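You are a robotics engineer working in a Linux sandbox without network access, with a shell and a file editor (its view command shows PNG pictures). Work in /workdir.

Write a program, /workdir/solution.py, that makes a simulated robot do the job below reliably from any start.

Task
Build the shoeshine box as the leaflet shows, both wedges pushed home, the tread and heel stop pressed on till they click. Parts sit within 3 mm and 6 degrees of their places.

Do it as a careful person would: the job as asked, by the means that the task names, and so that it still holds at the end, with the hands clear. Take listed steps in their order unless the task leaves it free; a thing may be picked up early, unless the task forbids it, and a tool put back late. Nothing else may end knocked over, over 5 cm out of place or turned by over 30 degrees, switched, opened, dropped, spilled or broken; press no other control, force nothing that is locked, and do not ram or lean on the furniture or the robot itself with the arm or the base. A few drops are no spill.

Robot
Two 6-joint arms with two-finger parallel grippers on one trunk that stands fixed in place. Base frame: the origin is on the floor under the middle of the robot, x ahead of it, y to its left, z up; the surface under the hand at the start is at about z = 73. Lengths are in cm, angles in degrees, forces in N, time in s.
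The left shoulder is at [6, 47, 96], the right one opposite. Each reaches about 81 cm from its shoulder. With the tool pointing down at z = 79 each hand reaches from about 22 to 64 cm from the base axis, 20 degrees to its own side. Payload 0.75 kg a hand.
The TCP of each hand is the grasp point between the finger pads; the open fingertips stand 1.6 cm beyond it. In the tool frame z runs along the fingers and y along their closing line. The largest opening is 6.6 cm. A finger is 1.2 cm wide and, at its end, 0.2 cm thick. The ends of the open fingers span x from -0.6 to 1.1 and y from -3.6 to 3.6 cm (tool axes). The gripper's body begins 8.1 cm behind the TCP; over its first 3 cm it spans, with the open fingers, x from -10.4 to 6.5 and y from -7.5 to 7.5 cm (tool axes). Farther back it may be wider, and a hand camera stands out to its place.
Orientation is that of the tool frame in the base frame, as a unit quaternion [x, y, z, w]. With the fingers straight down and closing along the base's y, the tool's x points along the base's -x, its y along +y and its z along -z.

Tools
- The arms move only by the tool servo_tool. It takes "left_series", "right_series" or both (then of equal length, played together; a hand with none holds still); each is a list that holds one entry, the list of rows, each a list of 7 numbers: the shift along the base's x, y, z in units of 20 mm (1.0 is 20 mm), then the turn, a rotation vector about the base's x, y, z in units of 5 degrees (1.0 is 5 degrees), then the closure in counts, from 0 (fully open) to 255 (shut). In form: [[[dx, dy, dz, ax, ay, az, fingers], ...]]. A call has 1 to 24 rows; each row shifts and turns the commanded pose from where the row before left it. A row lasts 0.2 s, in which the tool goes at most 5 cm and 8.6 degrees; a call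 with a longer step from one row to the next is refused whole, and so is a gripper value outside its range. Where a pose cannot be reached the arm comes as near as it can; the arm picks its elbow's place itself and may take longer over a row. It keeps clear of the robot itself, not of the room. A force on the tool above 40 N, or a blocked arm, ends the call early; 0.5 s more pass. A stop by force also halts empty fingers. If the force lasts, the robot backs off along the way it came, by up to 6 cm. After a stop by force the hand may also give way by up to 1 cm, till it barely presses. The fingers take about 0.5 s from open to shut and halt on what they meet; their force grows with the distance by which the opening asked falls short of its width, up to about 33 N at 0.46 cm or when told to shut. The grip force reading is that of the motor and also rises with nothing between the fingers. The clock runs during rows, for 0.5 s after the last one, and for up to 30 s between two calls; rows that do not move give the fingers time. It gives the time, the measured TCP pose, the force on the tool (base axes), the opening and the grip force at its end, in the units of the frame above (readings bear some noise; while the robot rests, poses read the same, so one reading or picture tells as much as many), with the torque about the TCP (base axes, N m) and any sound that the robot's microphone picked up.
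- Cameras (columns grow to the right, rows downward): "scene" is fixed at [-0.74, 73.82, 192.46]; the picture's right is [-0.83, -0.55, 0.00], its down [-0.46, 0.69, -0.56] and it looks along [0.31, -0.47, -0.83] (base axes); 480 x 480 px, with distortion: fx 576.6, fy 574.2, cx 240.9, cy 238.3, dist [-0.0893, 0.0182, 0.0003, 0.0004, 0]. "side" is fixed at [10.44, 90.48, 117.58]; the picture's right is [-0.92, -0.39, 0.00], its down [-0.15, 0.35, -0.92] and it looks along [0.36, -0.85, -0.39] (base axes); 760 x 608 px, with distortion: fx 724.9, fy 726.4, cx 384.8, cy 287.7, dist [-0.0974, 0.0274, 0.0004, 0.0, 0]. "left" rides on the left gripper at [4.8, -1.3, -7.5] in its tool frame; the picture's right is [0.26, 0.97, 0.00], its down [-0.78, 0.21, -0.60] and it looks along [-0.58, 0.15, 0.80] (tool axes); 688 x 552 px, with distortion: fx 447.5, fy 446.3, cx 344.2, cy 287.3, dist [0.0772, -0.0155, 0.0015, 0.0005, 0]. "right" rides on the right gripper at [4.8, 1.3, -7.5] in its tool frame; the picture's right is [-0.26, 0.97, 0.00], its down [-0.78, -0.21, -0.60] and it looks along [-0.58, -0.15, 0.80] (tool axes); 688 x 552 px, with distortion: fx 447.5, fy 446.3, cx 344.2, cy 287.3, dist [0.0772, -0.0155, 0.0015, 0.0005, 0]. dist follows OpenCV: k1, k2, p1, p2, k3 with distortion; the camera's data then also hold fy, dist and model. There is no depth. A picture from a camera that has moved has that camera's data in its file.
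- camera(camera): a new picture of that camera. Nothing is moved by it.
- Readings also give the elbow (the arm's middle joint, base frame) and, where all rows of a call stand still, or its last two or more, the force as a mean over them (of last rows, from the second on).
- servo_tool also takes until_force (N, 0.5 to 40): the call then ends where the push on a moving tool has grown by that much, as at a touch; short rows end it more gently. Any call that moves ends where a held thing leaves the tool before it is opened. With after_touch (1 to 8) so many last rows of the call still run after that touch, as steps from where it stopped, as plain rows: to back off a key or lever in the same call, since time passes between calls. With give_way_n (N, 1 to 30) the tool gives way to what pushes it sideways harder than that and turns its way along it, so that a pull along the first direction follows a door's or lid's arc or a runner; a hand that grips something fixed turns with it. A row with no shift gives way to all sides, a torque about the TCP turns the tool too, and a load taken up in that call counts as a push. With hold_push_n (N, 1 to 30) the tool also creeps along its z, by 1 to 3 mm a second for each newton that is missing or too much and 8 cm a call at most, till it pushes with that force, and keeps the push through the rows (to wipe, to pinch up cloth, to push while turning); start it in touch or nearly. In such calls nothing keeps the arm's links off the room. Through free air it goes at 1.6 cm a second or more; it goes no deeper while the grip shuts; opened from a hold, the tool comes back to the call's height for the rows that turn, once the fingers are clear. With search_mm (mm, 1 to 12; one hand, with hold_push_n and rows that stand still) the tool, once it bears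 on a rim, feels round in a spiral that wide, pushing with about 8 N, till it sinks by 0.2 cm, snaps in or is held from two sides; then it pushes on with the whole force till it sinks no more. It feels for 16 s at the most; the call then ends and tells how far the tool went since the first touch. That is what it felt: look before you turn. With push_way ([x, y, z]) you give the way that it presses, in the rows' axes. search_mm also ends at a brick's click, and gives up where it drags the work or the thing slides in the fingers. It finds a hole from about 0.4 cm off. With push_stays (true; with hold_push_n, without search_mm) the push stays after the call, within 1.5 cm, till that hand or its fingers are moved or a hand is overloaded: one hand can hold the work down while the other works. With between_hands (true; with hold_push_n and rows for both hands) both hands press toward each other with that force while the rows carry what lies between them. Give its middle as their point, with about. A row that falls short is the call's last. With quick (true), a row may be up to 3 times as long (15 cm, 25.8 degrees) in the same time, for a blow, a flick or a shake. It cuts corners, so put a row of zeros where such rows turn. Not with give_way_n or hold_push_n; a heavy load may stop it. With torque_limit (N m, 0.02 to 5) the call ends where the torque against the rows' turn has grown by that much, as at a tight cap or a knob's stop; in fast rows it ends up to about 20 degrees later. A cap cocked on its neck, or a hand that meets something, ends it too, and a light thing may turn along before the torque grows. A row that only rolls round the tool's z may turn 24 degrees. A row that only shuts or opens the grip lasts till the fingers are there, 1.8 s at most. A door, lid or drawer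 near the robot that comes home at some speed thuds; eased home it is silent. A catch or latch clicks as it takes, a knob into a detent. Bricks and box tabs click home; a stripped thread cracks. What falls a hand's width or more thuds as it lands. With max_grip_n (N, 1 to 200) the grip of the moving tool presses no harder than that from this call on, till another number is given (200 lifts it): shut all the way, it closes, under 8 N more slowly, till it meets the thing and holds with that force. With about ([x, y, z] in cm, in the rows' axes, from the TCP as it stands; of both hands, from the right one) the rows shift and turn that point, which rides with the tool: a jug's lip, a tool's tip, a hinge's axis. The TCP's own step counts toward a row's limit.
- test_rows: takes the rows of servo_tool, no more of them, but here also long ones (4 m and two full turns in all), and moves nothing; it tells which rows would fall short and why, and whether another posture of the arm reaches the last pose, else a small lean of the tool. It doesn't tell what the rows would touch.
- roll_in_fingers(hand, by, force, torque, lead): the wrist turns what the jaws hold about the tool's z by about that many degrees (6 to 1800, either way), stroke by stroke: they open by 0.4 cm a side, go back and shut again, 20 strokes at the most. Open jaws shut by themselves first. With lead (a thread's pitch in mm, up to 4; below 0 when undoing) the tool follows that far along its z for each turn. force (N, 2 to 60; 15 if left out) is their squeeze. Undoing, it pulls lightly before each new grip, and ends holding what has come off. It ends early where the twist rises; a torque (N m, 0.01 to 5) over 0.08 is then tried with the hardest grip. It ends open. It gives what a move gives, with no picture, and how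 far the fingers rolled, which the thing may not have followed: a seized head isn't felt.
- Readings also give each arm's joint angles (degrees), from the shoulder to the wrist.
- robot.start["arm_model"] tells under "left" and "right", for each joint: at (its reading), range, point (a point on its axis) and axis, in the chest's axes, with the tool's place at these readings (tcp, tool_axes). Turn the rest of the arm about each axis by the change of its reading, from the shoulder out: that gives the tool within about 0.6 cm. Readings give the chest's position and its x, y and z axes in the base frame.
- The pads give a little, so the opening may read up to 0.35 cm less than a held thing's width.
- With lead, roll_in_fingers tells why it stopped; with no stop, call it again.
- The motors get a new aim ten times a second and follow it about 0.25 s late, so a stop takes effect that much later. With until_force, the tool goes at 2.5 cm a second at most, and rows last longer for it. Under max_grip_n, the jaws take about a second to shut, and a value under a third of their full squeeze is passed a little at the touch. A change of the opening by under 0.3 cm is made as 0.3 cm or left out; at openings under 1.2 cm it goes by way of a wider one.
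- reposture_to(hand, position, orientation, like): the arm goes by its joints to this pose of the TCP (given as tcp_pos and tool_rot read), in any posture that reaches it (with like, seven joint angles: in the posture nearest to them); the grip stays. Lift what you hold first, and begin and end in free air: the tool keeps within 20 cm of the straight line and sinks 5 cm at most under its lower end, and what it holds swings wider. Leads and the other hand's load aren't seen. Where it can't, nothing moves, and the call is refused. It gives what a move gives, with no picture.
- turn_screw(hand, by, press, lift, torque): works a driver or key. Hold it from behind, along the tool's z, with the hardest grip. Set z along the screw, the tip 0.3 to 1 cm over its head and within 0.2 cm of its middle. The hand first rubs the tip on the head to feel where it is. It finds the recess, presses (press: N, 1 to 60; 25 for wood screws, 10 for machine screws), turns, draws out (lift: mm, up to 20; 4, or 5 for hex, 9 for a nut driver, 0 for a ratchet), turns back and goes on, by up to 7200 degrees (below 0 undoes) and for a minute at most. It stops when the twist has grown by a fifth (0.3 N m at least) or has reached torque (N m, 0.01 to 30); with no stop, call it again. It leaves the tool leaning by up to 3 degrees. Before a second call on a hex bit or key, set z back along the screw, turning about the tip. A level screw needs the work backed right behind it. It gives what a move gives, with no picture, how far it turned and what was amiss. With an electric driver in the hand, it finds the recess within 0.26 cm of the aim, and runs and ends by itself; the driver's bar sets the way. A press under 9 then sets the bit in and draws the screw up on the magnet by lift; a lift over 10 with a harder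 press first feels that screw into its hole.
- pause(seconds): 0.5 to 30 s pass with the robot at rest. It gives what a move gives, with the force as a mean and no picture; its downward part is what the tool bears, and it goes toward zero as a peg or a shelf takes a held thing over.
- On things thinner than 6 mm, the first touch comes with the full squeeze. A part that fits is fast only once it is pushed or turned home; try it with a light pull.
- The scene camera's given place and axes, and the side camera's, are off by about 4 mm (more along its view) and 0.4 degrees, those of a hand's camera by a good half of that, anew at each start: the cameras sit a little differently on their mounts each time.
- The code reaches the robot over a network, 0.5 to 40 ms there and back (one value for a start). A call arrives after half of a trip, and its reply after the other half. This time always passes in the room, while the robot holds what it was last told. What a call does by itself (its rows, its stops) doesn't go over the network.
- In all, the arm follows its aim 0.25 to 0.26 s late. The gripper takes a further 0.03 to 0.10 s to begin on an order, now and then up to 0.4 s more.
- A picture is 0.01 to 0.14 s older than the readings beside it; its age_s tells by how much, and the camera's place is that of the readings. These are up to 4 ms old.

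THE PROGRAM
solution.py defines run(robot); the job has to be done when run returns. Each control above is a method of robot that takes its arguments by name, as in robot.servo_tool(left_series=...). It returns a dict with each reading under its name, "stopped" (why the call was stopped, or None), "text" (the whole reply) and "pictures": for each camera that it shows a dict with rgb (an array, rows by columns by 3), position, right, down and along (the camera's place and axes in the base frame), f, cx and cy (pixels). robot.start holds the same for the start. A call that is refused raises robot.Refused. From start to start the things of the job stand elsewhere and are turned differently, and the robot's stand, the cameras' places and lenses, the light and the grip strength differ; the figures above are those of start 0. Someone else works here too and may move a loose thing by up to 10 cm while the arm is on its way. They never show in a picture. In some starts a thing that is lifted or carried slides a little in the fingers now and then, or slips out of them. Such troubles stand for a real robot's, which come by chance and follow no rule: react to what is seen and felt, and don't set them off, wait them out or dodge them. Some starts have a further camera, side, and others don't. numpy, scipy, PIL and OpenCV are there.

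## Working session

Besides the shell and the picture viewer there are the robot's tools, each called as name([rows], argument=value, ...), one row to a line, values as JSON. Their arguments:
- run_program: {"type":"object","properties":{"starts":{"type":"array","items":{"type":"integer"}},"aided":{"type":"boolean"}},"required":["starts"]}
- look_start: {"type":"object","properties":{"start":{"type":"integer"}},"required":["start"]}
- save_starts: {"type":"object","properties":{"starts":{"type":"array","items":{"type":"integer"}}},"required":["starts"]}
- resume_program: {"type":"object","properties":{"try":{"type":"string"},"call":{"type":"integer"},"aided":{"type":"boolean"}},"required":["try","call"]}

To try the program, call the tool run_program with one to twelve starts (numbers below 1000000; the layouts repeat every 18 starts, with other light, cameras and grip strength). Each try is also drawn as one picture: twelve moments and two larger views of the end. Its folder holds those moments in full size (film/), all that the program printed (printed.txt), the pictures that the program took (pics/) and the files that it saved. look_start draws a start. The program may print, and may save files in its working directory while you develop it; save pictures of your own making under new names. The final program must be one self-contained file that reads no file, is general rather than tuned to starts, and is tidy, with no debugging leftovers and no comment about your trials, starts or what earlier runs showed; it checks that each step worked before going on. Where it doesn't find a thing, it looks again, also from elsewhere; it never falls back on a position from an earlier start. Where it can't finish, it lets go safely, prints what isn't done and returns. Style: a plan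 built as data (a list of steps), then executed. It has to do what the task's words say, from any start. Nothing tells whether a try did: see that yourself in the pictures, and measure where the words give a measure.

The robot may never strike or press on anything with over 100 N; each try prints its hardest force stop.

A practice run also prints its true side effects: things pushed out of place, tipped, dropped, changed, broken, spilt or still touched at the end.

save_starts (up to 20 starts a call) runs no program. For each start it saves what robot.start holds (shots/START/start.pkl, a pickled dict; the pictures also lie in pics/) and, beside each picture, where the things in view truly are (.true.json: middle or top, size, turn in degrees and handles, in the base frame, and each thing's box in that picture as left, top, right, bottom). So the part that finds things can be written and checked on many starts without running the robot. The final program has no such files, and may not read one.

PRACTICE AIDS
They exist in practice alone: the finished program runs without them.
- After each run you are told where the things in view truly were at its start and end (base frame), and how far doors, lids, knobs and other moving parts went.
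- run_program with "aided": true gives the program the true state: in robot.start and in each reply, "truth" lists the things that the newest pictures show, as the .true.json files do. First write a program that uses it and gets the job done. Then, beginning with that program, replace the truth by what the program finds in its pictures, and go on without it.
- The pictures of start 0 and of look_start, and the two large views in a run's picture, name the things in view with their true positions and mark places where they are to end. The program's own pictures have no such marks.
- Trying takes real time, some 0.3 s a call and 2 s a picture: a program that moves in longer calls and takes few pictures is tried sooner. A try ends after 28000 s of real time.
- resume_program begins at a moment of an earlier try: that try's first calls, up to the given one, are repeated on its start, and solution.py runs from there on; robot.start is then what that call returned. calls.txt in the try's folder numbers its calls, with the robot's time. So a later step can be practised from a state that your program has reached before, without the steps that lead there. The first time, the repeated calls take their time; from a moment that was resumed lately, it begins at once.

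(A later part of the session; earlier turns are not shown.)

```bash
cd /workdir; cat src/15_body.py src/20_vision.py
```

```text
# ---------------------------------------------------------------- the robot's own shape

FINGER_LEVELS = np.array([(1.6, -0.35, 0.8, 0.0, 0.2), (-3.9, -2.35, 2.8, 0.5, 2.7),
                          (-4.6, -2.5, 2.95, 0.6, 2.9), (-7.0, -1.7, 2.1, 1.0, 2.9)])


def finger_points(heights, grown=0.0):
    """Corners of one finger's cross sections, with y counted outward from its pad."""
    rows = [[np.interp(-z, -FINGER_LEVELS[:, 0], column) for column in FINGER_LEVELS.T] for z in heights]
    return np.array([(x, y, z + grown) for z, x0, x1, y0, y1 in rows
                     for x in (x0 - grown, (x0 + x1) / 2, x1 + grown) for y in (y0 - grown / 2, y1 + grown)])


FINGER_SKIN = finger_points([1.6, 1.1, 0.5, -0.2, -1.0, -1.9, -2.9, -3.9, -4.6, -5.8])
FINGER_SHADE = np.unique(ConvexHull(finger_points(FINGER_LEVELS[:, 0], 0.2)).equations.round(4), axis=0)
HAND_BALLS = np.array(
    [(x, y, -8.3, 1.5) for x in (-2.1, -0.5, 1.2) for y in np.linspace(-6.4, 6.4, 7)]
    + [(3.6, 1.3, -8.5, 1.1), (5.5, 1.3, -8.0, 1.5), (-0.6, 0, -11.6, 3.0), (-0.3, 0, -15.5, 3.4), (0, 0, -20, 3.8),
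       (-4.5, 0, -12.2, 2.0), (-7.6, 0, -12.2, 2.9), (-9.6, 0, -11.2, 2.9)])


def hand_balls(side, opening):
    """Balls (x, y, z, radius) in the tool frame that stand for the fingers and the hand."""
    finger = np.c_[FINGER_SKIN, np.zeros(len(FINGER_SKIN))] + np.multiply.outer(opening, [(0, 0.5, 0, 0)])
    hand = np.broadcast_to(HAND_BALLS * (1, SIDES[side], 1, 1) + (0, 0, 0, 0.3), np.shape(opening) + HAND_BALLS.shape)
    return np.concatenate([finger, finger * (1, -1, 1, 1), hand], -2)


def link_balls(side, q):
    """Balls (x, y, z, radius) in the base frame that stand for the upper arm and the forearm."""
    pivots = chain(side, q)[1]
    steps = np.linspace(0.15, 1, 6)[:, None]
    spans = [pivots[..., k, None, :] * (1 - steps) + pivots[..., k + 1, None, :] * steps for k in (1, 2)]
    centres = np.concatenate(spans, -2)
    return np.concatenate([centres, np.full(centres.shape[:-1] + (1,), 4.0)], -1)


@dataclass
class Posture:
    """An arm as it truly stands."""
    side: str
    q: np.ndarray
    opening: float

    def balls(self):
        hand = HAND_BALLS * (1, SIDES[self.side], 1, 1)
        return np.vstack([np.c_[carry(forward(self.side, self.q), hand[:, :3]), hand[:, 3]],
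                          link_balls(self.side, self.q)])

    def hides(self, eye, points, own):
        hidden = np.zeros(len(points), bool)
        back = inverse(forward(self.side, self.q))
        for s in (1, -1):
            start, ends = (carry(back, p) * (1, s, 1) - Y * self.opening / 2 for p in (eye, points))
            here, there = (p @ FINGER_SHADE[:, :3].T + FINGER_SHADE[:, 3] for p in (start, ends))
            outer = here > 0
            with np.errstate(divide="ignore", invalid="ignore"):
                enter = np.where(there[:, outer] < 0, here[outer] / (here - there)[:, outer], 2).max(1)
                leave = np.where(there[:, ~outer] > 0, here[~outer] / (here - there)[:, ~outer], 1).min(1)
            hidden |= enter < leave
        if not own:
            balls, rays = self.balls(), points - eye
            length = np.linalg.norm(rays, axis=1, keepdims=True)
            along = rays / length @ (balls[:, :3] - eye).T
            off = ((balls[:, :3] - eye) ** 2).sum(1) - along ** 2
            hidden |= ((off < (balls[:, 3] + 0.4) ** 2) & (along > 0) & (along < length)).any(1)
        return hidden


# ---------------------------------------------------------------- pictures

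CALIBRATION_SPREAD = np.array([3.0] * 6 + [0.2] * 3 + [0.3] * 3)
VIEW_SPREAD = np.array([0.03] * 3 + [0.08] * 3)
STAND = Thing(PLATFORM, frame())


class View:
    """One picture of a hand camera, with the joint readings and openings of both arms."""

    def __init__(self, side, picture, readings, calibration):
        self.side, self.readings, self.rgb = side, readings, picture["rgb"]
        self.matrix = np.array([[picture["f"], 0, picture["cx"]], [0, picture["fy"], picture["cy"]], [0, 0, 1]])
        self.dist = np.array(picture["dist"], float)
        axes = Rotation.from_matrix(np.c_[picture["right"], picture["down"], picture["along"]]).as_matrix()
        self.mount = inverse(forward(side, readings[side][0])) @ frame(axes, picture["position"])
        self.drift = {}
        self.calibrate(calibration)

    def imagined(self, readings, calibration):
        """The view that this camera would have at other readings."""
        view = copy.copy(self)
        view.readings, view.drift = readings, {}
        view.calibrate(calibration)
        return view

    def calibrate(self, calibration):
        self.arms = {side: Posture(side, q + calibration[side][:6], opening)
                     for side, (q, opening) in self.readings.items()}
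        fault = calibration[self.side]
        self.pose = forward(self.side, self.arms[self.side].q) @ self.mount @ frame(spin(fault[9:]), fault[6:9])

    @property
    def eye(self):
        return self.pose[:3, 3]

    def levers(self):
        """How the camera shifts and turns with the twelve numbers of its arm's calibration."""
        return np.c_[joint_twists(self.side, self.arms[self.side].q, self.eye), np.kron(np.eye(2), self.pose[:3, :3])]

    def project(self, points):
        """Pixels, and whether they lie in the picture."""
        p = carry(inverse(self.pose), points)
        x, y = (np.clip(p[..., k] / np.maximum(p[..., 2], 0.1), -1.3, 1.3) for k in (0, 1))
        k1, k2, p1, p2, k3 = self.dist
        r = x * x + y * y
        gain = 1 + r * (k1 + r * (k2 + r * k3))
        u = self.matrix[0, 0] * (x * gain + 2 * p1 * x * y + p2 * (r + 2 * x * x)) + self.matrix[0, 2]
        v = self.matrix[1, 1] * (y * gain + p1 * (r + 2 * y * y) + 2 * p2 * x * y) + self.matrix[1, 2]
        rows, columns = self.rgb.shape[:2]
        return np.stack([u, v], -1), (p[..., 2] > 2) & (u > 3) & (u < columns - 4) & (v > 3) & (v < rows - 4)

    def rays(self, pixels):
        flat = cv2.undistortPoints(np.array(pixels, float)[:, None], self.matrix, self.dist)[:, 0]
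        return np.c_[flat, np.ones(len(flat))]

    def shows(self, points, things=()):
        """Which points are in the picture and hidden neither by the robot nor by the things."""
        shown = self.project(points)[1]
        for side, arm in self.arms.items():
            shown[shown] = ~arm.hides(self.eye, points[shown], side == self.side)
        for thing in [STAND, *things]:
            rays, centre = points[shown] - self.eye, thing.middle - self.eye
            near = shown.copy()
            near[shown] = np.linalg.norm(np.cross(unit(rays), centre), axis=1) < thing.kind.reach
            back = inverse(thing.pose)
            for prism in thing.kind.prisms if near.any() else ():
                shown[near] &= ~prism.hides(carry(back, self.eye), carry(back, points[near]))
        return shown

    def open_pixels(self):
        """A mask of the picture that leaves out the robot."""
        rows, columns = self.rgb.shape[:2]
        grid = np.stack(np.meshgrid(np.arange(4, columns, 8), np.arange(4, rows, 8)), -1)
        points = carry(self.pose, self.rays(grid.reshape(-1, 2)) * 200)
        hidden = STAND.kind.prisms[0].hides(self.eye, points)
        for side, arm in self.arms.items():
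            hidden |= arm.hides(self.eye, points, side == self.side)
        hidden = cv2.dilate(hidden.reshape(grid.shape[:2]).astype(np.uint8), np.ones((3, 3)))
        return cv2.resize(1 - hidden, (columns, rows), interpolation=cv2.INTER_NEAREST)


def sample(image, pixels):
    pixels = np.asarray(pixels, np.float32)
    flat = pixels.reshape(-1, pixels.shape[-2], 2)
    values = cv2.remap(image, flat, None, cv2.INTER_LINEAR, borderMode=cv2.BORDER_REPLICATE)
    return values.reshape(pixels.shape[:-1] + image.shape[2:])


def calibrate_by_texture(views):
    """Joint offsets and camera mounts of both arms that make the rays to matched spots meet."""
    finder, spots = cv2.SIFT_create(1200, contrastThreshold=0.008, edgeThreshold=8), []
    for view in views:
        grey = cv2.GaussianBlur(cv2.cvtColor(view.rgb, cv2.COLOR_RGB2GRAY), (0, 0), 0.8)
        keys, marks = finder.detectAndCompute(grey, view.open_pixels())
        rays = view.rays([np.array(key.pt) - 0.25 for key in keys])
        ways = rays @ view.pose[:3, :3].T
        ground = view.eye + ways * ((TABLE - view.eye[2]) / np.minimum(ways[:, 2:], -0.05))
        spots.append((rays, np.sqrt(marks / marks.sum(1, keepdims=True)), ground))
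    pairs = []
    for i, j in itertools.combinations(range(len(views)), 2):
        (rays_i, marks_i, ground_i), (rays_j, marks_j, ground_j) = spots[i], spots[j]
        if np.linalg.norm(np.median(ground_i, 0) - np.median(ground_j, 0)) > 40:
            continue
        alike = marks_i @ marks_j.T
        own, best = np.arange(len(alike)), alike.argmax(1)
        first, mutual = alike[own, best], alike.argmax(0)[best] == own
        alike[own, best] = 0
        good = mutual & (1 - first < 0.6 * (1 - alike.max(1))) & (np.linalg.norm(ground_i - ground_j[best], axis=1) < 18)
        pairs += [np.r_[i, j, rays_i[k], rays_j[best[k]]] for k in own[good][np.argsort(-first[good])][:60]]
    if len(pairs) < 100:
        raise Trouble("the pictures have too little in common")
    pairs = np.array(pairs)
    first, second = pairs[:, :2].T.astype(int)

    def misses(x, scale):
        calibration = dict(zip(SIDES, x.reshape(2, 12) * CALIBRATION_SPREAD))
        for view in views:
            view.calibrate(calibration)
        poses = np.array([view.pose for view in views])
        a, b = (np.einsum("nij,nj->ni", poses[k, :3, :3], pairs[:, c:c + 3]) for k, c in ((first, 2), (second, 5)))
        base = poses[second, :3, 3] - poses[first, :3, 3]
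        across_a, across_b = np.cross(base, b), np.cross(base, a)
        miss = views[0].matrix[0, 0] * (a * across_a).sum(1) / np.sqrt((across_a ** 2 + across_b ** 2).sum(1))
        return np.r_[0.5 * np.sign(miss) * np.sqrt(np.log1p((miss / scale) ** 2)), x]

    x = np.zeros(24)
    for scale in (12, 3, 1):
        x = least_squares(misses, x, args=(scale,), max_nfev=7).x
    misses(x, 1)
    return dict(zip(SIDES, x.reshape(2, 12) * CALIBRATION_SPREAD))


# ---------------------------------------------------------------- fitting shapes to edges

PEAKS = 4


def spread(pose=frame(), shift=(0.1, 0.1, 0.1), tilt=(0.5, 0.5, 0.5)):
    """A matrix that maps six unit errors to a twist, with the given sizes along the axes of a pose."""
    return np.kron(np.eye(2), pose[:3, :3]) * np.r_[shift, tilt]


def lying(shift, yaw, lift=0.05, tilt=0.2):
    return spread(frame(), (shift, shift, lift), (tilt, tilt, yaw))


@dataclass(eq=False)
class Group:
    """Things that are fitted as one rigid body. The fit fills in how well the pictures bear them out."""
    things: list
    spread: np.ndarray
    pivot: np.ndarray = None
    support: float = 0.0
    seen: float = 0.0


def outline(view, thing, things, most):
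    """Points of the thing's edges that the view shows, their directions, and their weights."""
    if thing in view.drift:
        then = Thing(thing.kind, view.drift[thing] @ thing.pose)
        thing, things = then, [then if other is thing else other for other in things]
    rows = thing.kind.edges
    eye = carry(inverse(thing.pose), view.eye)
    sight = unit(eye - rows[:, :3])
    facing = np.stack([(rows[:, k:k + 3] * sight).sum(1) for k in (6, 9)])
    rim = (facing[0] > 0) != (facing[1] > 0)
    kept = rim | ((rows[:, 14] > 0) & (facing.min(0) > 0.1))
    rows, sight, rim = rows[kept], sight[kept], rim[kept]
    outward, across = unit(rows[:, 6:9] + rows[:, 9:12]), np.cross(rows[:, 3:6], sight)
    across_unit = unit(across) * np.sign((across * outward).sum(1, keepdims=True))
    points = carry(thing.pose, rows[:, :3] + across_unit * rows[:, 13:14])
    pixels = rows[:, 12] * np.linalg.norm(across, axis=1) * view.matrix[0, 0] / np.linalg.norm(points - view.eye, axis=1)
    probes = points + 0.04 * outward @ thing.pose[:3, :3].T
    shown = np.flatnonzero(view.shows(probes, things) & (probes[:, 2] > TABLE - 0.1))
    stride = len(shown) // most + 1
    shown = shown[::stride]
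    weight = np.minimum(pixels[shown] * stride / 4, 1) * np.where(rim[shown], 1, 0.5)
    return points[shown], rows[shown, 3:6] @ thing.pose[:3, :3].T, weight


def edge_peaks(image, pixels, normals, width):
    """Offsets along each normal of the strongest edges that run across it, and their strengths from 0 to 1."""
    steps = np.arange(-width - 1, width + 1.1, 0.5)
    tangents = normals[:, ::-1] * (1, -1)
    line = pixels[:, None] + steps[:, None] * normals[:, None]
    left, middle, right = (sample(image, line + k * tangents[:, None]) for k in (-1.2, 0, 1.2))
    profile = (left + middle + right) / 3
    across = ((profile[:, 2:] - profile[:, :-2]) ** 2).sum(-1)
    along = ((left - right)[:, 1:-1] ** 2).sum(-1) / 2.4 ** 2
    slope = np.sqrt(across)
    before, here, after = slope[:, :-2], slope[:, 1:-1], slope[:, 2:]
    clean = np.maximum(across - 5 * along - 3, 0)[:, 1:-1] ** 0.5
    strength = np.where((here > before) & (here >= after), clean / (clean + 5), 0)
    offset = steps[2:-2] + 0.25 * (after - before) / np.maximum(2 * here - before - after, 1e-6)
    order = np.argsort(-strength, 1)[:, :PEAKS]
    strength = np.take_along_axis(strength, order, 1)
    return np.where(strength > 0, np.take_along_axis(offset, order, 1), 99), strength


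class Evidence:
    """For edge points of the groups in all views: where edges lie near them, and how the unknowns move them."""

    def __init__(self, views, groups, things, view_spreads, width, most):
        columns = 6 * (len(groups) + len(views))
        parts = []
        for v, view in enumerate(views):
            found = [(g, *outline(view, thing, things, most)) for g, group in enumerate(groups) for thing in group.things]
            owner = np.concatenate([np.full(len(f[1]), f[0]) for f in found])
            points, ways, weight = (np.concatenate([f[k] for f in found]) for k in (1, 2, 3))
            if len(points) == 0:
                continue
            pixels = view.project(points)[0]
            flow = np.stack([view.project(points + 0.01 * axis)[0] - pixels for axis in (X, Y, Z)], -1) * 100
            normals = unit(np.einsum("nij,nj->ni", flow, ways))[:, ::-1] * (1, -1)
            pull = np.einsum("ni,nij->nj", normals, flow)
            pivots = np.array([group.pivot for group in groups])[owner]
            of_group, of_view = (np.c_[pull, np.radians(np.cross(points - p, pull))] for p in (pivots, view.eye))
            of_group = np.einsum("ni,nij->nj", of_group, np.array([group.spread for group in groups])[owner])
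            image = cv2.GaussianBlur(view.rgb.astype(np.float32), (0, 0), 0.6)
            parts.append((owner, np.full(len(owner), len(groups) + v), of_group, -of_view @ view_spreads[v], weight,
                          *edge_peaks(image, pixels, normals, width)))
        if not parts:
            parts = [(np.zeros(0, int),) * 2 + (np.zeros((0, 6)),) * 2 + (np.zeros(0),) + (np.zeros((0, PEAKS)),) * 2]
        self.group, self.view, self.of_group, self.of_view, self.weight, self.offset, self.strength = (
            np.concatenate(column) for column in zip(*parts))
        self.columns = columns

    def moved(self, x):
        return (self.of_group * x[self.group]).sum(1) + (self.of_view * x[self.view]).sum(1)

    def match(self, moved, blur, rows=slice(None)):
        """For each point, the miss to the edge that suits it best, and how well that one suits."""
        miss = self.offset[rows] - moved[..., None]
        suits = self.strength[rows] / (1 + (miss / blur) ** 2) ** 2
        best = suits.argmax(-1)[..., None]
        return np.take_along_axis(miss, best, -1)[..., 0], np.take_along_axis(suits, best, -1)[..., 0]

    def search(self, x, block, blur, random):
        """Tries many values for the six unknowns of one group or view, polishes the best and keeps the winner."""
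        rows = np.flatnonzero((self.group == block) | (self.view == block))
        rows = rows[::len(rows) // 400 + 1]
        if len(rows) < 8:
            return
        lever = np.where(self.group[rows, None] == block, self.of_group[rows], self.of_view[rows]).astype(np.float32)
        rest, weight = self.moved(x)[rows] - lever @ x[block], self.weight[rows]
        loose = np.linalg.norm(lever, axis=0) > 0.7 * np.sqrt(len(rows))
        if not loose.any():
            return

        def scores(tries, width):
            return self.match(rest + tries @ lever.T, width, rows)[1] @ weight - 0.01 * weight.sum() * (tries ** 2).sum(1)

        tries = np.vstack([x[block], np.where(loose, random.normal(0, 1.1, (60 * loose.sum() ** 2, 6)), x[block])])
        tries = np.vstack([tries[:1], tries[np.argsort(-scores(tries, 2 * blur))[:12]]])
        for width in blur * np.array([2, 2, 1.5, 1.5, 1, 1]):
            miss, suits = self.match(rest + tries @ lever.T, width, rows)
            weighted = (suits * weight / width ** 2)[..., None] * lever
            normal = np.swapaxes(weighted, 1, 2) @ lever + np.eye(6)
            tries = tries + np.linalg.solve(normal, (np.einsum("tni,tn->ti", weighted, miss) - tries)[..., None])[..., 0]
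        x[block] = tries[scores(tries, blur).argmax()]

    def normal_equations(self, x, blur):
        miss, suits = self.match(self.moved(x), blur)
        weight = suits * self.weight / blur ** 2 / 2
        normal, right = np.zeros((self.columns, self.columns)), np.zeros(self.columns)
        pair = self.group * self.columns + self.view
        for key in np.unique(pair):
            rows = pair == key
            index = np.r_[6 * (key // self.columns) + np.arange(6), 6 * (key % self.columns) + np.arange(6)]
            lever = np.c_[self.of_group[rows], self.of_view[rows]]
            normal[np.ix_(index, index)] += (lever.T * weight[rows]) @ lever
            right[index] += (lever.T * weight[rows]) @ miss[rows]
        return normal, right


def fit(views, groups, things, width=12, view_spread=1.0, calibration=None, most=200):
    """Moves the groups, and a little the cameras, till the things' edges lie on edges in the pictures.

    With a calibration, that one is refined as well.
    """
    random, count = np.random.default_rng(0), len(groups)
    view_spreads = [np.diag(VIEW_SPREAD * s) for s in np.broadcast_to(view_spread, len(views))]
    for group in groups:
        if group.pivot is None:
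            group.pivot = np.mean([thing.middle for thing in group.things], 0)
    prior = np.eye(6 * (count + len(views)))
    if calibration:
        levers = np.zeros((len(prior), 24))
        for v, view in enumerate(views):
            first = 12 * list(SIDES).index(view.side)
            levers[6 * (count + v):6 * (count + v + 1), first:first + 12] = np.linalg.solve(
                view_spreads[v], view.levers() * CALIBRATION_SPREAD / 3)
        prior = np.linalg.inv(prior + levers @ levers.T)
    total = np.zeros((count + len(views), 6))
    for reach, blurs in ((width, (2.5, 2, 1.5, 1.2, 1)), (4, (1.2, 1, 0.8, 0.8, 0.8))):
        evidence = Evidence(views, groups, things, view_spreads, reach, most)
        x = np.zeros_like(total)
        for block in [*range(len(x)), *range(count)] if reach > 4 else ():
            evidence.search(x, block, 1.2, random)
        for blur in blurs:
            normal, right = evidence.normal_equations(x, blur)
            x += np.linalg.solve(normal + prior, right - prior @ (total + x).ravel()).reshape(-1, 6)
        total += x
        for group, step in zip(groups, x):
            twist = group.spread @ step
            motion = nudged(frame(place=group.pivot), twist) @ frame(place=-group.pivot)
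            group.pivot = group.pivot + twist[:3]
            for thing in group.things:
                thing.pose = motion @ thing.pose
        for view, scale, step in zip(views, view_spreads, x[count:]):
            view.pose = nudged(view.pose, scale @ step)
    miss, suits = evidence.match(evidence.moved(x), 1.5)
    for g, group in enumerate(groups):
        weight = evidence.weight * (evidence.group == g)
        group.seen = weight.sum()
        group.support = weight @ np.minimum(suits * 1.5, 1) / max(group.seen, 1)
    if calibration:
        for side, change in zip(SIDES, (levers.T @ prior @ total.ravel()).reshape(2, 12)):
            calibration[side] = calibration[side] + change * CALIBRATION_SPREAD / 3
    return evidence, x
```

```bash
cd /workdir; cat src/30_motion.py src/40_planning.py
```

```text
# ---------------------------------------------------------------- driving the soft arms

SAG = np.array([(0.05, -0.36, 0.04, 0, -0.05, 0), (0, 1.74, 0.85, 2.3, 1.8, 0)])
FRICTION = np.array([(0.08, 0.07, 0.31, 0.08, 0.12, 0.08), (0, 0.84, 0.14, 0, 0, 0)])
WIDEST = 6.6
ROW_UNITS = np.array([2, 2, 2, 5, 5, 5])


class Arm:
    """What is known of one arm: its readings, the pose it was last told, and what it holds."""

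    def __init__(self, side, calibration):
        self.side, self.calibration = side, calibration
        self.reading = self.opening = self.aim = self.held = self.grasp = None
        self.closure, self.trim, self.adrift = 0, np.zeros(6), True

    @property
    def q(self):
        return self.reading + self.calibration[self.side][:6]

    @property
    def tool(self):
        return forward(self.side, self.q)

    @property
    def posture(self):
        return Posture(self.side, self.q, self.opening)

    def read(self, reply):
        rotation = Rotation.from_quat(reply[self.side + "_tool_rot"]).as_matrix()
        self.reading = solve(self.side, frame(rotation, reply[self.side + "_tcp_pos"]))
        joints = np.delete(reply[self.side + "_joint angles"], 2)
        if not np.abs(self.reading - joints).max() < 0.3:
            self.reading = joints
        self.opening = reply[self.side + "_opening"]
        if self.held:
            self.held.pose = self.tool @ self.grasp

    def aim_for(self, q, way=0.0):
        """The pose to ask for, so that joints that are going this way (-1 to 1 each) truly come to q."""
        load = -joint_twists(self.side, q, carry(forward(self.side, q), -12 * Z))[2]
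        lag = SAG[0] + SAG[1] * load - way * (FRICTION[0] + FRICTION[1] * np.abs(load)) + self.trim
        return forward(self.side, q - self.calibration[self.side][:6] - lag)

    def aims_along(self, path, dwell):
        """Aims for a path of joint angles that make up for sag and friction, and then rest on its end."""
        way, aims = np.zeros(6), []
        for step, q in zip(np.diff(np.vstack([self.q, path]), axis=0), path):
            way = np.clip(way + step / 0.2, -1, 1)
            aims.append(self.aim_for(q, way))
        return aims + aims[-1:] * dwell + [self.aim_for(path[-1])]

    def rows_to(self, aims):
        rows = []
        for aim in aims:
            for pose in between(self.aim, aim, 4.8, 8.3):
                rows.append([*(twist_to(self.aim, pose) / ROW_UNITS).tolist(), self.closure])
                self.aim = pose
        return rows


class Rig:
    """The robot's controls, with the readings kept up to date."""

    def __init__(self, robot):
        self.robot = robot
        self.calibration = {side: np.zeros(12) for side in SIDES}
        self.arms = {side: Arm(side, self.calibration) for side in SIDES}
        self.reply = robot.start
        for arm in self.arms.values():
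            arm.read(robot.start)
            arm.aim = arm.aim_for(arm.q)

    def other(self, arm):
        return next(a for a in self.arms.values() if a is not arm)

    def call(self, control, **arguments):
        try:
            self.reply = getattr(self.robot, control)(**arguments)
        except self.robot.Refused as refusal:
            raise Trouble(f"{control} was refused: {refusal}") from refusal
        for arm in self.arms.values():
            arm.read(self.reply)
        return self.reply

    def picture(self, arm):
        picture = self.robot.camera(camera=arm.side)["pictures"][arm.side]
        return View(arm.side, picture, {a.side: (a.reading, a.opening) for a in self.arms.values()}, self.calibration)

    def play(self, aims, **options):
        """Sends each arm through its aims. Returns why it was cut short, if it was."""
        series = {arm: arm.rows_to(poses) for arm, poses in aims.items()}
        count = max(map(len, series.values()))
        for arm, rows in series.items():
            rows += [[0] * 6 + [arm.closure]] * (count - len(rows))
        for first in range(0, count, 24):
            reply = self.call("servo_tool", **{f"{arm.side}_series": [rows[first:first + 24]]
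                                               for arm, rows in series.items()}, **options)
            short = reply["stopped"] or next((key for key in reply if "out of reach" in key), None)
            if short:
                for arm in series:
                    arm.aim, arm.adrift = forward(arm.side, arm.reading), True
                return short
        return None

    def anchor(self, arm):
        """Makes the pose that the arm was last told known exactly."""
        aim = arm.aim_for(arm.q)
        self.call("reposture_to", hand=arm.side, position=aim[:3, 3].tolist(),
                  orientation=Rotation.from_matrix(aim[:3, :3]).as_quat().tolist())
        arm.aim, arm.adrift = aim, False

    def follow(self, arm, path, dwell=0):
        """Goes through free air along a path of joint angles."""
        short = self.play({arm: arm.aims_along(path, dwell)})
        if short:
            raise Trouble(f"the {arm.side} arm stopped: {short}")

    def line(self, arm, goal, step=1.0, start=None):
        """Joint angles along the straight way of the tool to a goal."""
        path = solve(arm.side, between(arm.tool if start is None else start, goal, step, 3 * step))
        if np.isnan(path).any():
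            raise Trouble(f"the {arm.side} arm is too short")
        return path

    def slide(self, arm, goal, step=1.0):
        self.follow(arm, self.line(arm, goal, step), dwell=2)

    def settle(self, arm, goal, point=None, within=(0.1, 0.1, 0.15), step=1.0, tries=5):
        """Slides to a goal in free air, and corrects till a point that rides with the tool is where it should be."""
        local = np.zeros(3) if point is None else carry(inverse(arm.tool), point)
        for _ in range(tries):
            self.slide(arm, goal, step)
            arm.trim += 0.45 * np.clip(arm.q - solve(arm.side, goal), -1, 1)
            if (np.abs(carry(arm.tool, local) - carry(goal, local)) < within).all():
                return

    def grip(self, arm, opening):
        closure = int(np.clip(round(255 * (1 - opening / WIDEST)), 0, 255))
        if closure != arm.closure:
            arm.closure = closure
            self.play({arm: [arm.aim] * 2})


# ---------------------------------------------------------------- ways to hold the parts

PAD = np.array([0.22, 0.0, 0.8])
TIP_CORNERS = np.array([(-0.35, 0, 1.6), (0.8, 0, 1.6)])
LEANS = np.arange(-60, 61, 7.5)


@dataclass
class Grasp:
    pose: np.ndarray
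    width: float
    opening: float
    cost: float


def pointing(way, closing, pad, lowest=None):
    """The tool pose with its pads' middle at a point, or raised from there till its fingertips end at a height."""
    pose = frame(np.c_[np.cross(closing, way), closing, way], pad)
    pose[:3, 3] -= pose[:3, :3] @ PAD
    if lowest is not None:
        pose[2, 3] += lowest - carry(pose, TIP_CORNERS)[:, 2].min()
    return pose


def grasps(closing, width, pads, lowest=None, leans=LEANS, down=-Z, gap=0.8, cost=0.0):
    """Grasps across one width at each pad point (x, y, z, cost), with every lean and both ways round."""
    return [Grasp(pointing(turn(closing, lean) @ down, sign * closing, pad[:3], lowest), width,
                  min(width + 2 * gap, WIDEST), cost + pad[3])
            for pad in pads for lean in leans for sign in (1, -1)]


def spaced(offsets, height, cost_per_cm):
    return [(x, 0, height, abs(x) * cost_per_cm) for x in offsets]


ALL_ROUND = np.arange(-180, 180, 7.5)
GRASPS = {
    END: grasps(X, 3.0, [(0, 0, 15.6, 0)]) + grasps(Y, 1.2, [(0, 0, 14.4, 0)]),
    SIDE: grasps(Y, 0.9, spaced((0, -1.5, 1.5, -6.5, 6.5), 5.4, 0.4)),
    DIVIDER: grasps(Y, 0.9, spaced((0, -2, 2, -3.5, 3.5), 5.4, 0.3)),
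    BRIDGE: grasps(Y, 5.5, spaced((0, -1.5, 1.5, -3, 3), 0, 0.5), lowest=0.15),
    WEDGE: grasps(Y, 1.0, [(-2.4, 0, 0, 0), (-0.8, 0, 0, 0)], lowest=0.15)
    + grasps(X, 5.6, [(0, 0, 0, 0)], lowest=0.12, leans=LEANS[4:-4], cost=3),
    PILLAR: grasps(Y, 3.0, [(0, 0, 2.6, 0)], leans=ALL_ROUND),
    FOOTREST: grasps(Y, 4.0, [(-1.0, 0, 0, 0)], lowest=0.12),
    TREAD: grasps(Y, 4.4, [(0, 0, 0, 0)], lowest=0.1) + grasps(X, 6.2, [(0, 0, 0, 0)], lowest=0.1, cost=4),
    HEEL: grasps(X, 4.0, [(0, 0, 0.7, 0)], leans=ALL_ROUND) + grasps(Y, 1.4, [(0, 0, 0.7, 0)], leans=ALL_ROUND, cost=1),
}
DRAGS = {
    FLOOR: grasps(X, 1.84, spaced((-13.08, 13.08), 0, 0), lowest=0.5, leans=LEANS[3:-3], gap=0.35),
    BRIDGE: grasps(X, 4.3, spaced((-14.35, 14.35), 0, 0), lowest=0.3, leans=LEANS[6:-6], gap=0.38),
}


# ---------------------------------------------------------------- room to move

PARK = np.array([-5, -25, 110, 0, 90, 0.0])
EASY_LOW, EASY_HIGH = np.array([-100, -50, 58, -90, 35, -150]), np.array([100, 45, 130, 90, 105, 150])
HARD_LOW, HARD_HIGH = np.array([-120, -75, 30, -150, 14, -168]), np.array([120, 64, 152, 150, 119, 168])
FAR = 4.0


def strain(arm, q):
    """How near joint angles come to the arm's limits: 0 when easy, endless when beyond them."""
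    q = q - arm.calibration[arm.side][:6]
    over = np.maximum((EASY_LOW - q) / (EASY_LOW - HARD_LOW), (q - EASY_HIGH) / (HARD_HIGH - EASY_HIGH)).clip(0)
    return np.where((over <= 1).all(-1), 4 * (over ** 2).sum(-1), np.inf)


def placed(poses, balls):
    centres = carry(poses, balls[..., :3])
    return np.concatenate([centres, np.broadcast_to(balls[..., 3:], centres.shape[:-1] + (1,))], -1)


def specks(points):
    return np.c_[points, np.zeros(len(points))]


def ball_gap(balls, others):
    gaps = np.linalg.norm(balls[..., None, :3] - others[:, :3], axis=-1) - balls[..., None, 3] - others[:, 3]
    return gaps.min((-1, -2))


class Scene:
    """The things that have been found, and spots of whatever else stands about."""

    def __init__(self):
        self.things, self.clutter = [], None

    def of(self, *kinds):
        return [thing for thing in self.things if thing.kind in kinds]

    def but(self, *things):
        return [thing for thing in self.things if thing not in things]

    def gaps(self, balls, things, table=True):
        """For each set of balls, the least gap to the things, the clutter, the robot's stand and the table."""
        centres, radii = balls[..., :3].reshape(-1, 3), balls[..., 3].ravel()
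        gap = np.minimum(centres[:, 2] - radii - TABLE + 0.3, FAR) if table else np.full(len(radii), FAR)
        low, high = centres.min(0) - radii.max() - FAR, centres.max(0) + radii.max() + FAR
        for thing in [STAND, *things]:
            if (thing.middle + thing.kind.reach > low).all() and (thing.middle - thing.kind.reach < high).all():
                local = carry(inverse(thing.pose), centres)
                near = (np.abs(local - thing.kind.middle) - thing.kind.half).max(1) - radii < gap
                gap[near] = np.minimum(gap[near], thing.kind.distance(local[near]) - radii[near])
        if self.clutter is not None:
            gap = np.minimum(gap, self.clutter(centres) - radii)
        return gap.reshape(balls.shape[:-1]).min(-1)

    def room(self, arm, path, opening, things, load=None):
        """The gap round an arm, and round a load given as balls in the tool frame, at each of a path's postures."""
        tools = forward(arm.side, path)
        hand = placed(tools, hand_balls(arm.side, opening))
        parts = [hand, link_balls(arm.side, path)] + ([] if load is None else [placed(tools, load)])
        base = np.array([np.r_[shoulder(arm.side) - drop * Z, 7] for drop in (0, 7)])
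        return np.minimum(self.gaps(np.concatenate(parts, -2), things), ball_gap(hand[..., -len(HAND_BALLS):, :], base))


def bulk(arm, q):
    """Balls that take in a whole arm, with its fingers and what they hold, for keeping the arms apart."""
    extra = [(0, 0, -4.5, 5.5), (0, 0, -0.5, 4)]
    if arm.held:
        skin = carry(arm.grasp, arm.held.kind.skin)
        extra += [(*point, 2) for point in skin[np.unique(np.round(skin / 3), axis=0, return_index=True)[1]]]
    hand = np.vstack([HAND_BALLS * (1, SIDES[arm.side], 1, 1), extra])
    return np.concatenate([placed(forward(arm.side, q), hand), link_balls(arm.side, q)], -2)


def stepped(side, stops):
    """A path that runs through joint angles in short steps."""
    pieces = []
    for start, end in zip(stops, stops[1:]):
        far = apart(forward(side, start), forward(side, end))[0]
        pieces.append(np.linspace(start, end, int(max(np.abs(end - start).max() / 4.5, far / 2.2)) + 2)[1:])
    return np.vstack(pieces)


def route(scene, arm, goal, other, margin=1.8):
    """A path of joint angles to the goal that keeps clear of all things and of the other arm, or None."""
    things = scene.but(arm.held, other.held)
    load = specks(carry(arm.grasp, arm.held.kind.skin)) if arm.held else None
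    opening, obstacle = max(arm.opening, WIDEST * (1 - arm.closure / 255)), bulk(other, other.q)

    def gaps(path):
        return np.minimum(scene.room(arm, path, opening, things, load), ball_gap(bulk(arm, path), obstacle) - 1.5)

    ends = np.array([arm.q, goal])
    tools, end_gaps = forward(arm.side, ends), gaps(ends)

    def free(path):
        if not np.isfinite(strain(arm, path[1:-1])).all() and np.isfinite(strain(arm, ends)).all():
            return False
        places = forward(arm.side, path)[:, None, :3, 3]
        needed = np.minimum((end_gaps - 0.3 + 0.15 * np.linalg.norm(places - tools[:, :3, 3], axis=-1)).min(1), margin)
        return all((gaps(path[k::4]) >= needed[k::4]).all() for k in range(min(4, len(path))))

    def raised(k, lift, pull):
        inward = unit((shoulder(arm.side) - tools[k, :3, 3]) * (1, 1, 0))
        return solve(arm.side, shifted(tools[k], lift * Z + pull * inward))

    random = np.random.default_rng(0)
    ways = [[]] + [[raised(0, a, a / 3), raised(1, b, b / 3)] for a, b in
                   ((3, 3), (7, 1), (1, 7), (7, 7), (13, 2), (2, 13), (13, 7), (7, 13), (13, 13), (20, 7), (7, 20))]
    for _ in range(80):
        middle = ends.mean(0) + random.normal((0, -14, 0, 0, 0, 0), (14, 12, 14, 12, 12, 12))
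        first, last = (raised(k, random.uniform(0, 12), random.uniform(0, 8)) for k in (0, 1))
        ways.append([first, middle, last])
    ways = [[ends[0], *way, goal] for way in ways if np.isfinite(way).all()]
    paths = (stepped(arm.side, way) for way in ways)
    return next((path for path in paths if free(path)), None)


def backed(tool, far=4.5):
    """Where the tool stands before it takes hold, and after it has let go."""
    return frame(place=far * unit(Z - tool[..., :3, 2])) @ tool


def hold_costs(scene, arm, choices, poses, shifts, things=None):
    """The cost of each grasp on a thing at each pose, if the hand must also pass the shifts and back away.

    Without things, only the arm's reach counts.
    """
    tools = poses[:, None] @ np.array([grasp.pose for grasp in choices])
    stops = [tools, backed(tools, 2), backed(tools), *(shifted(tools, shift) for shift in shifts)]
    q = solve(arm.side, np.stack(stops))
    lean, roll = np.degrees(np.arccos(np.clip(-tools[..., 2, 2], -1, 1))), np.abs(tools[..., 2, 1])
    cost = strain(arm, q).max(0) + (lean / 40) ** 2 + np.where(roll < 0.65, 6 * roll, np.inf)
    cost[lean > 75] = np.inf
    if things is not None and np.isfinite(cost).any():
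        open_to = np.broadcast_to([grasp.opening for grasp in choices], cost.shape)
        kept = np.isfinite(cost)
        gap = np.min([scene.room(arm, stop[kept], open_to[kept], things) for stop in q], 0)
        cost[kept] += np.where(gap > 0.04, 20 * np.maximum(0.4 - gap, 0), np.inf)
    return cost


def vantages(scene, arm, other, point, distances):
    """Postures, clear of all things, from which the arm's camera sees a point between and beyond its fingers."""
    grid = np.array(list(itertools.product(range(0, 360, 20), (12, 27, 43, 60, 78), distances, range(0, 360, 30))), float)
    sight = turn(Z, grid[:, 0]) @ turn(Y, 90 + grid[:, 1]) @ turn(Z, grid[:, 3])
    eye = frame(sight, point - grid[:, 2:3] * sight[..., 2])
    q = solve(arm.side, eye @ inverse(frame(turn(Y, -24), camera_mount(arm.side)[:3, 3])))
    cost = strain(arm, q) + np.abs(q - arm.q).max(1) / 150
    q, cost = q.reshape(-1, 12, 6), np.nan_to_num(cost, nan=np.inf, posinf=np.inf).reshape(-1, 12)
    order = np.argsort(cost, 1)[:, :2]
    q, cost = np.take_along_axis(q, order[..., None], 1), np.take_along_axis(cost, order, 1)
    kept = cost < 4
    if kept.any():
        kept[kept] = (scene.room(arm, q[kept], WIDEST, scene.things) > 2) & (
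            ball_gap(bulk(arm, q[kept]), bulk(other, other.q)) > 3.5)
    kept[:, 1] &= ~kept[:, 0]
    return q[kept], cost[kept]


def telling(view, thing, things, pivot):
    """How much a view tells of a thing's pose about a pivot, as an information matrix."""
    points, ways, weight = outline(view, thing, things, 40)
    sight = points - view.eye
    pull = unit(np.cross(ways, sight)) * view.matrix[0, 0] / np.linalg.norm(sight, axis=1, keepdims=True)
    twists = np.c_[pull, np.cross(points - pivot, pull) / 6]
    weight = weight / (1 + (np.linalg.norm(points - pivot, axis=1) / 8) ** 2)
    return (twists.T * weight) @ twists / 4
```

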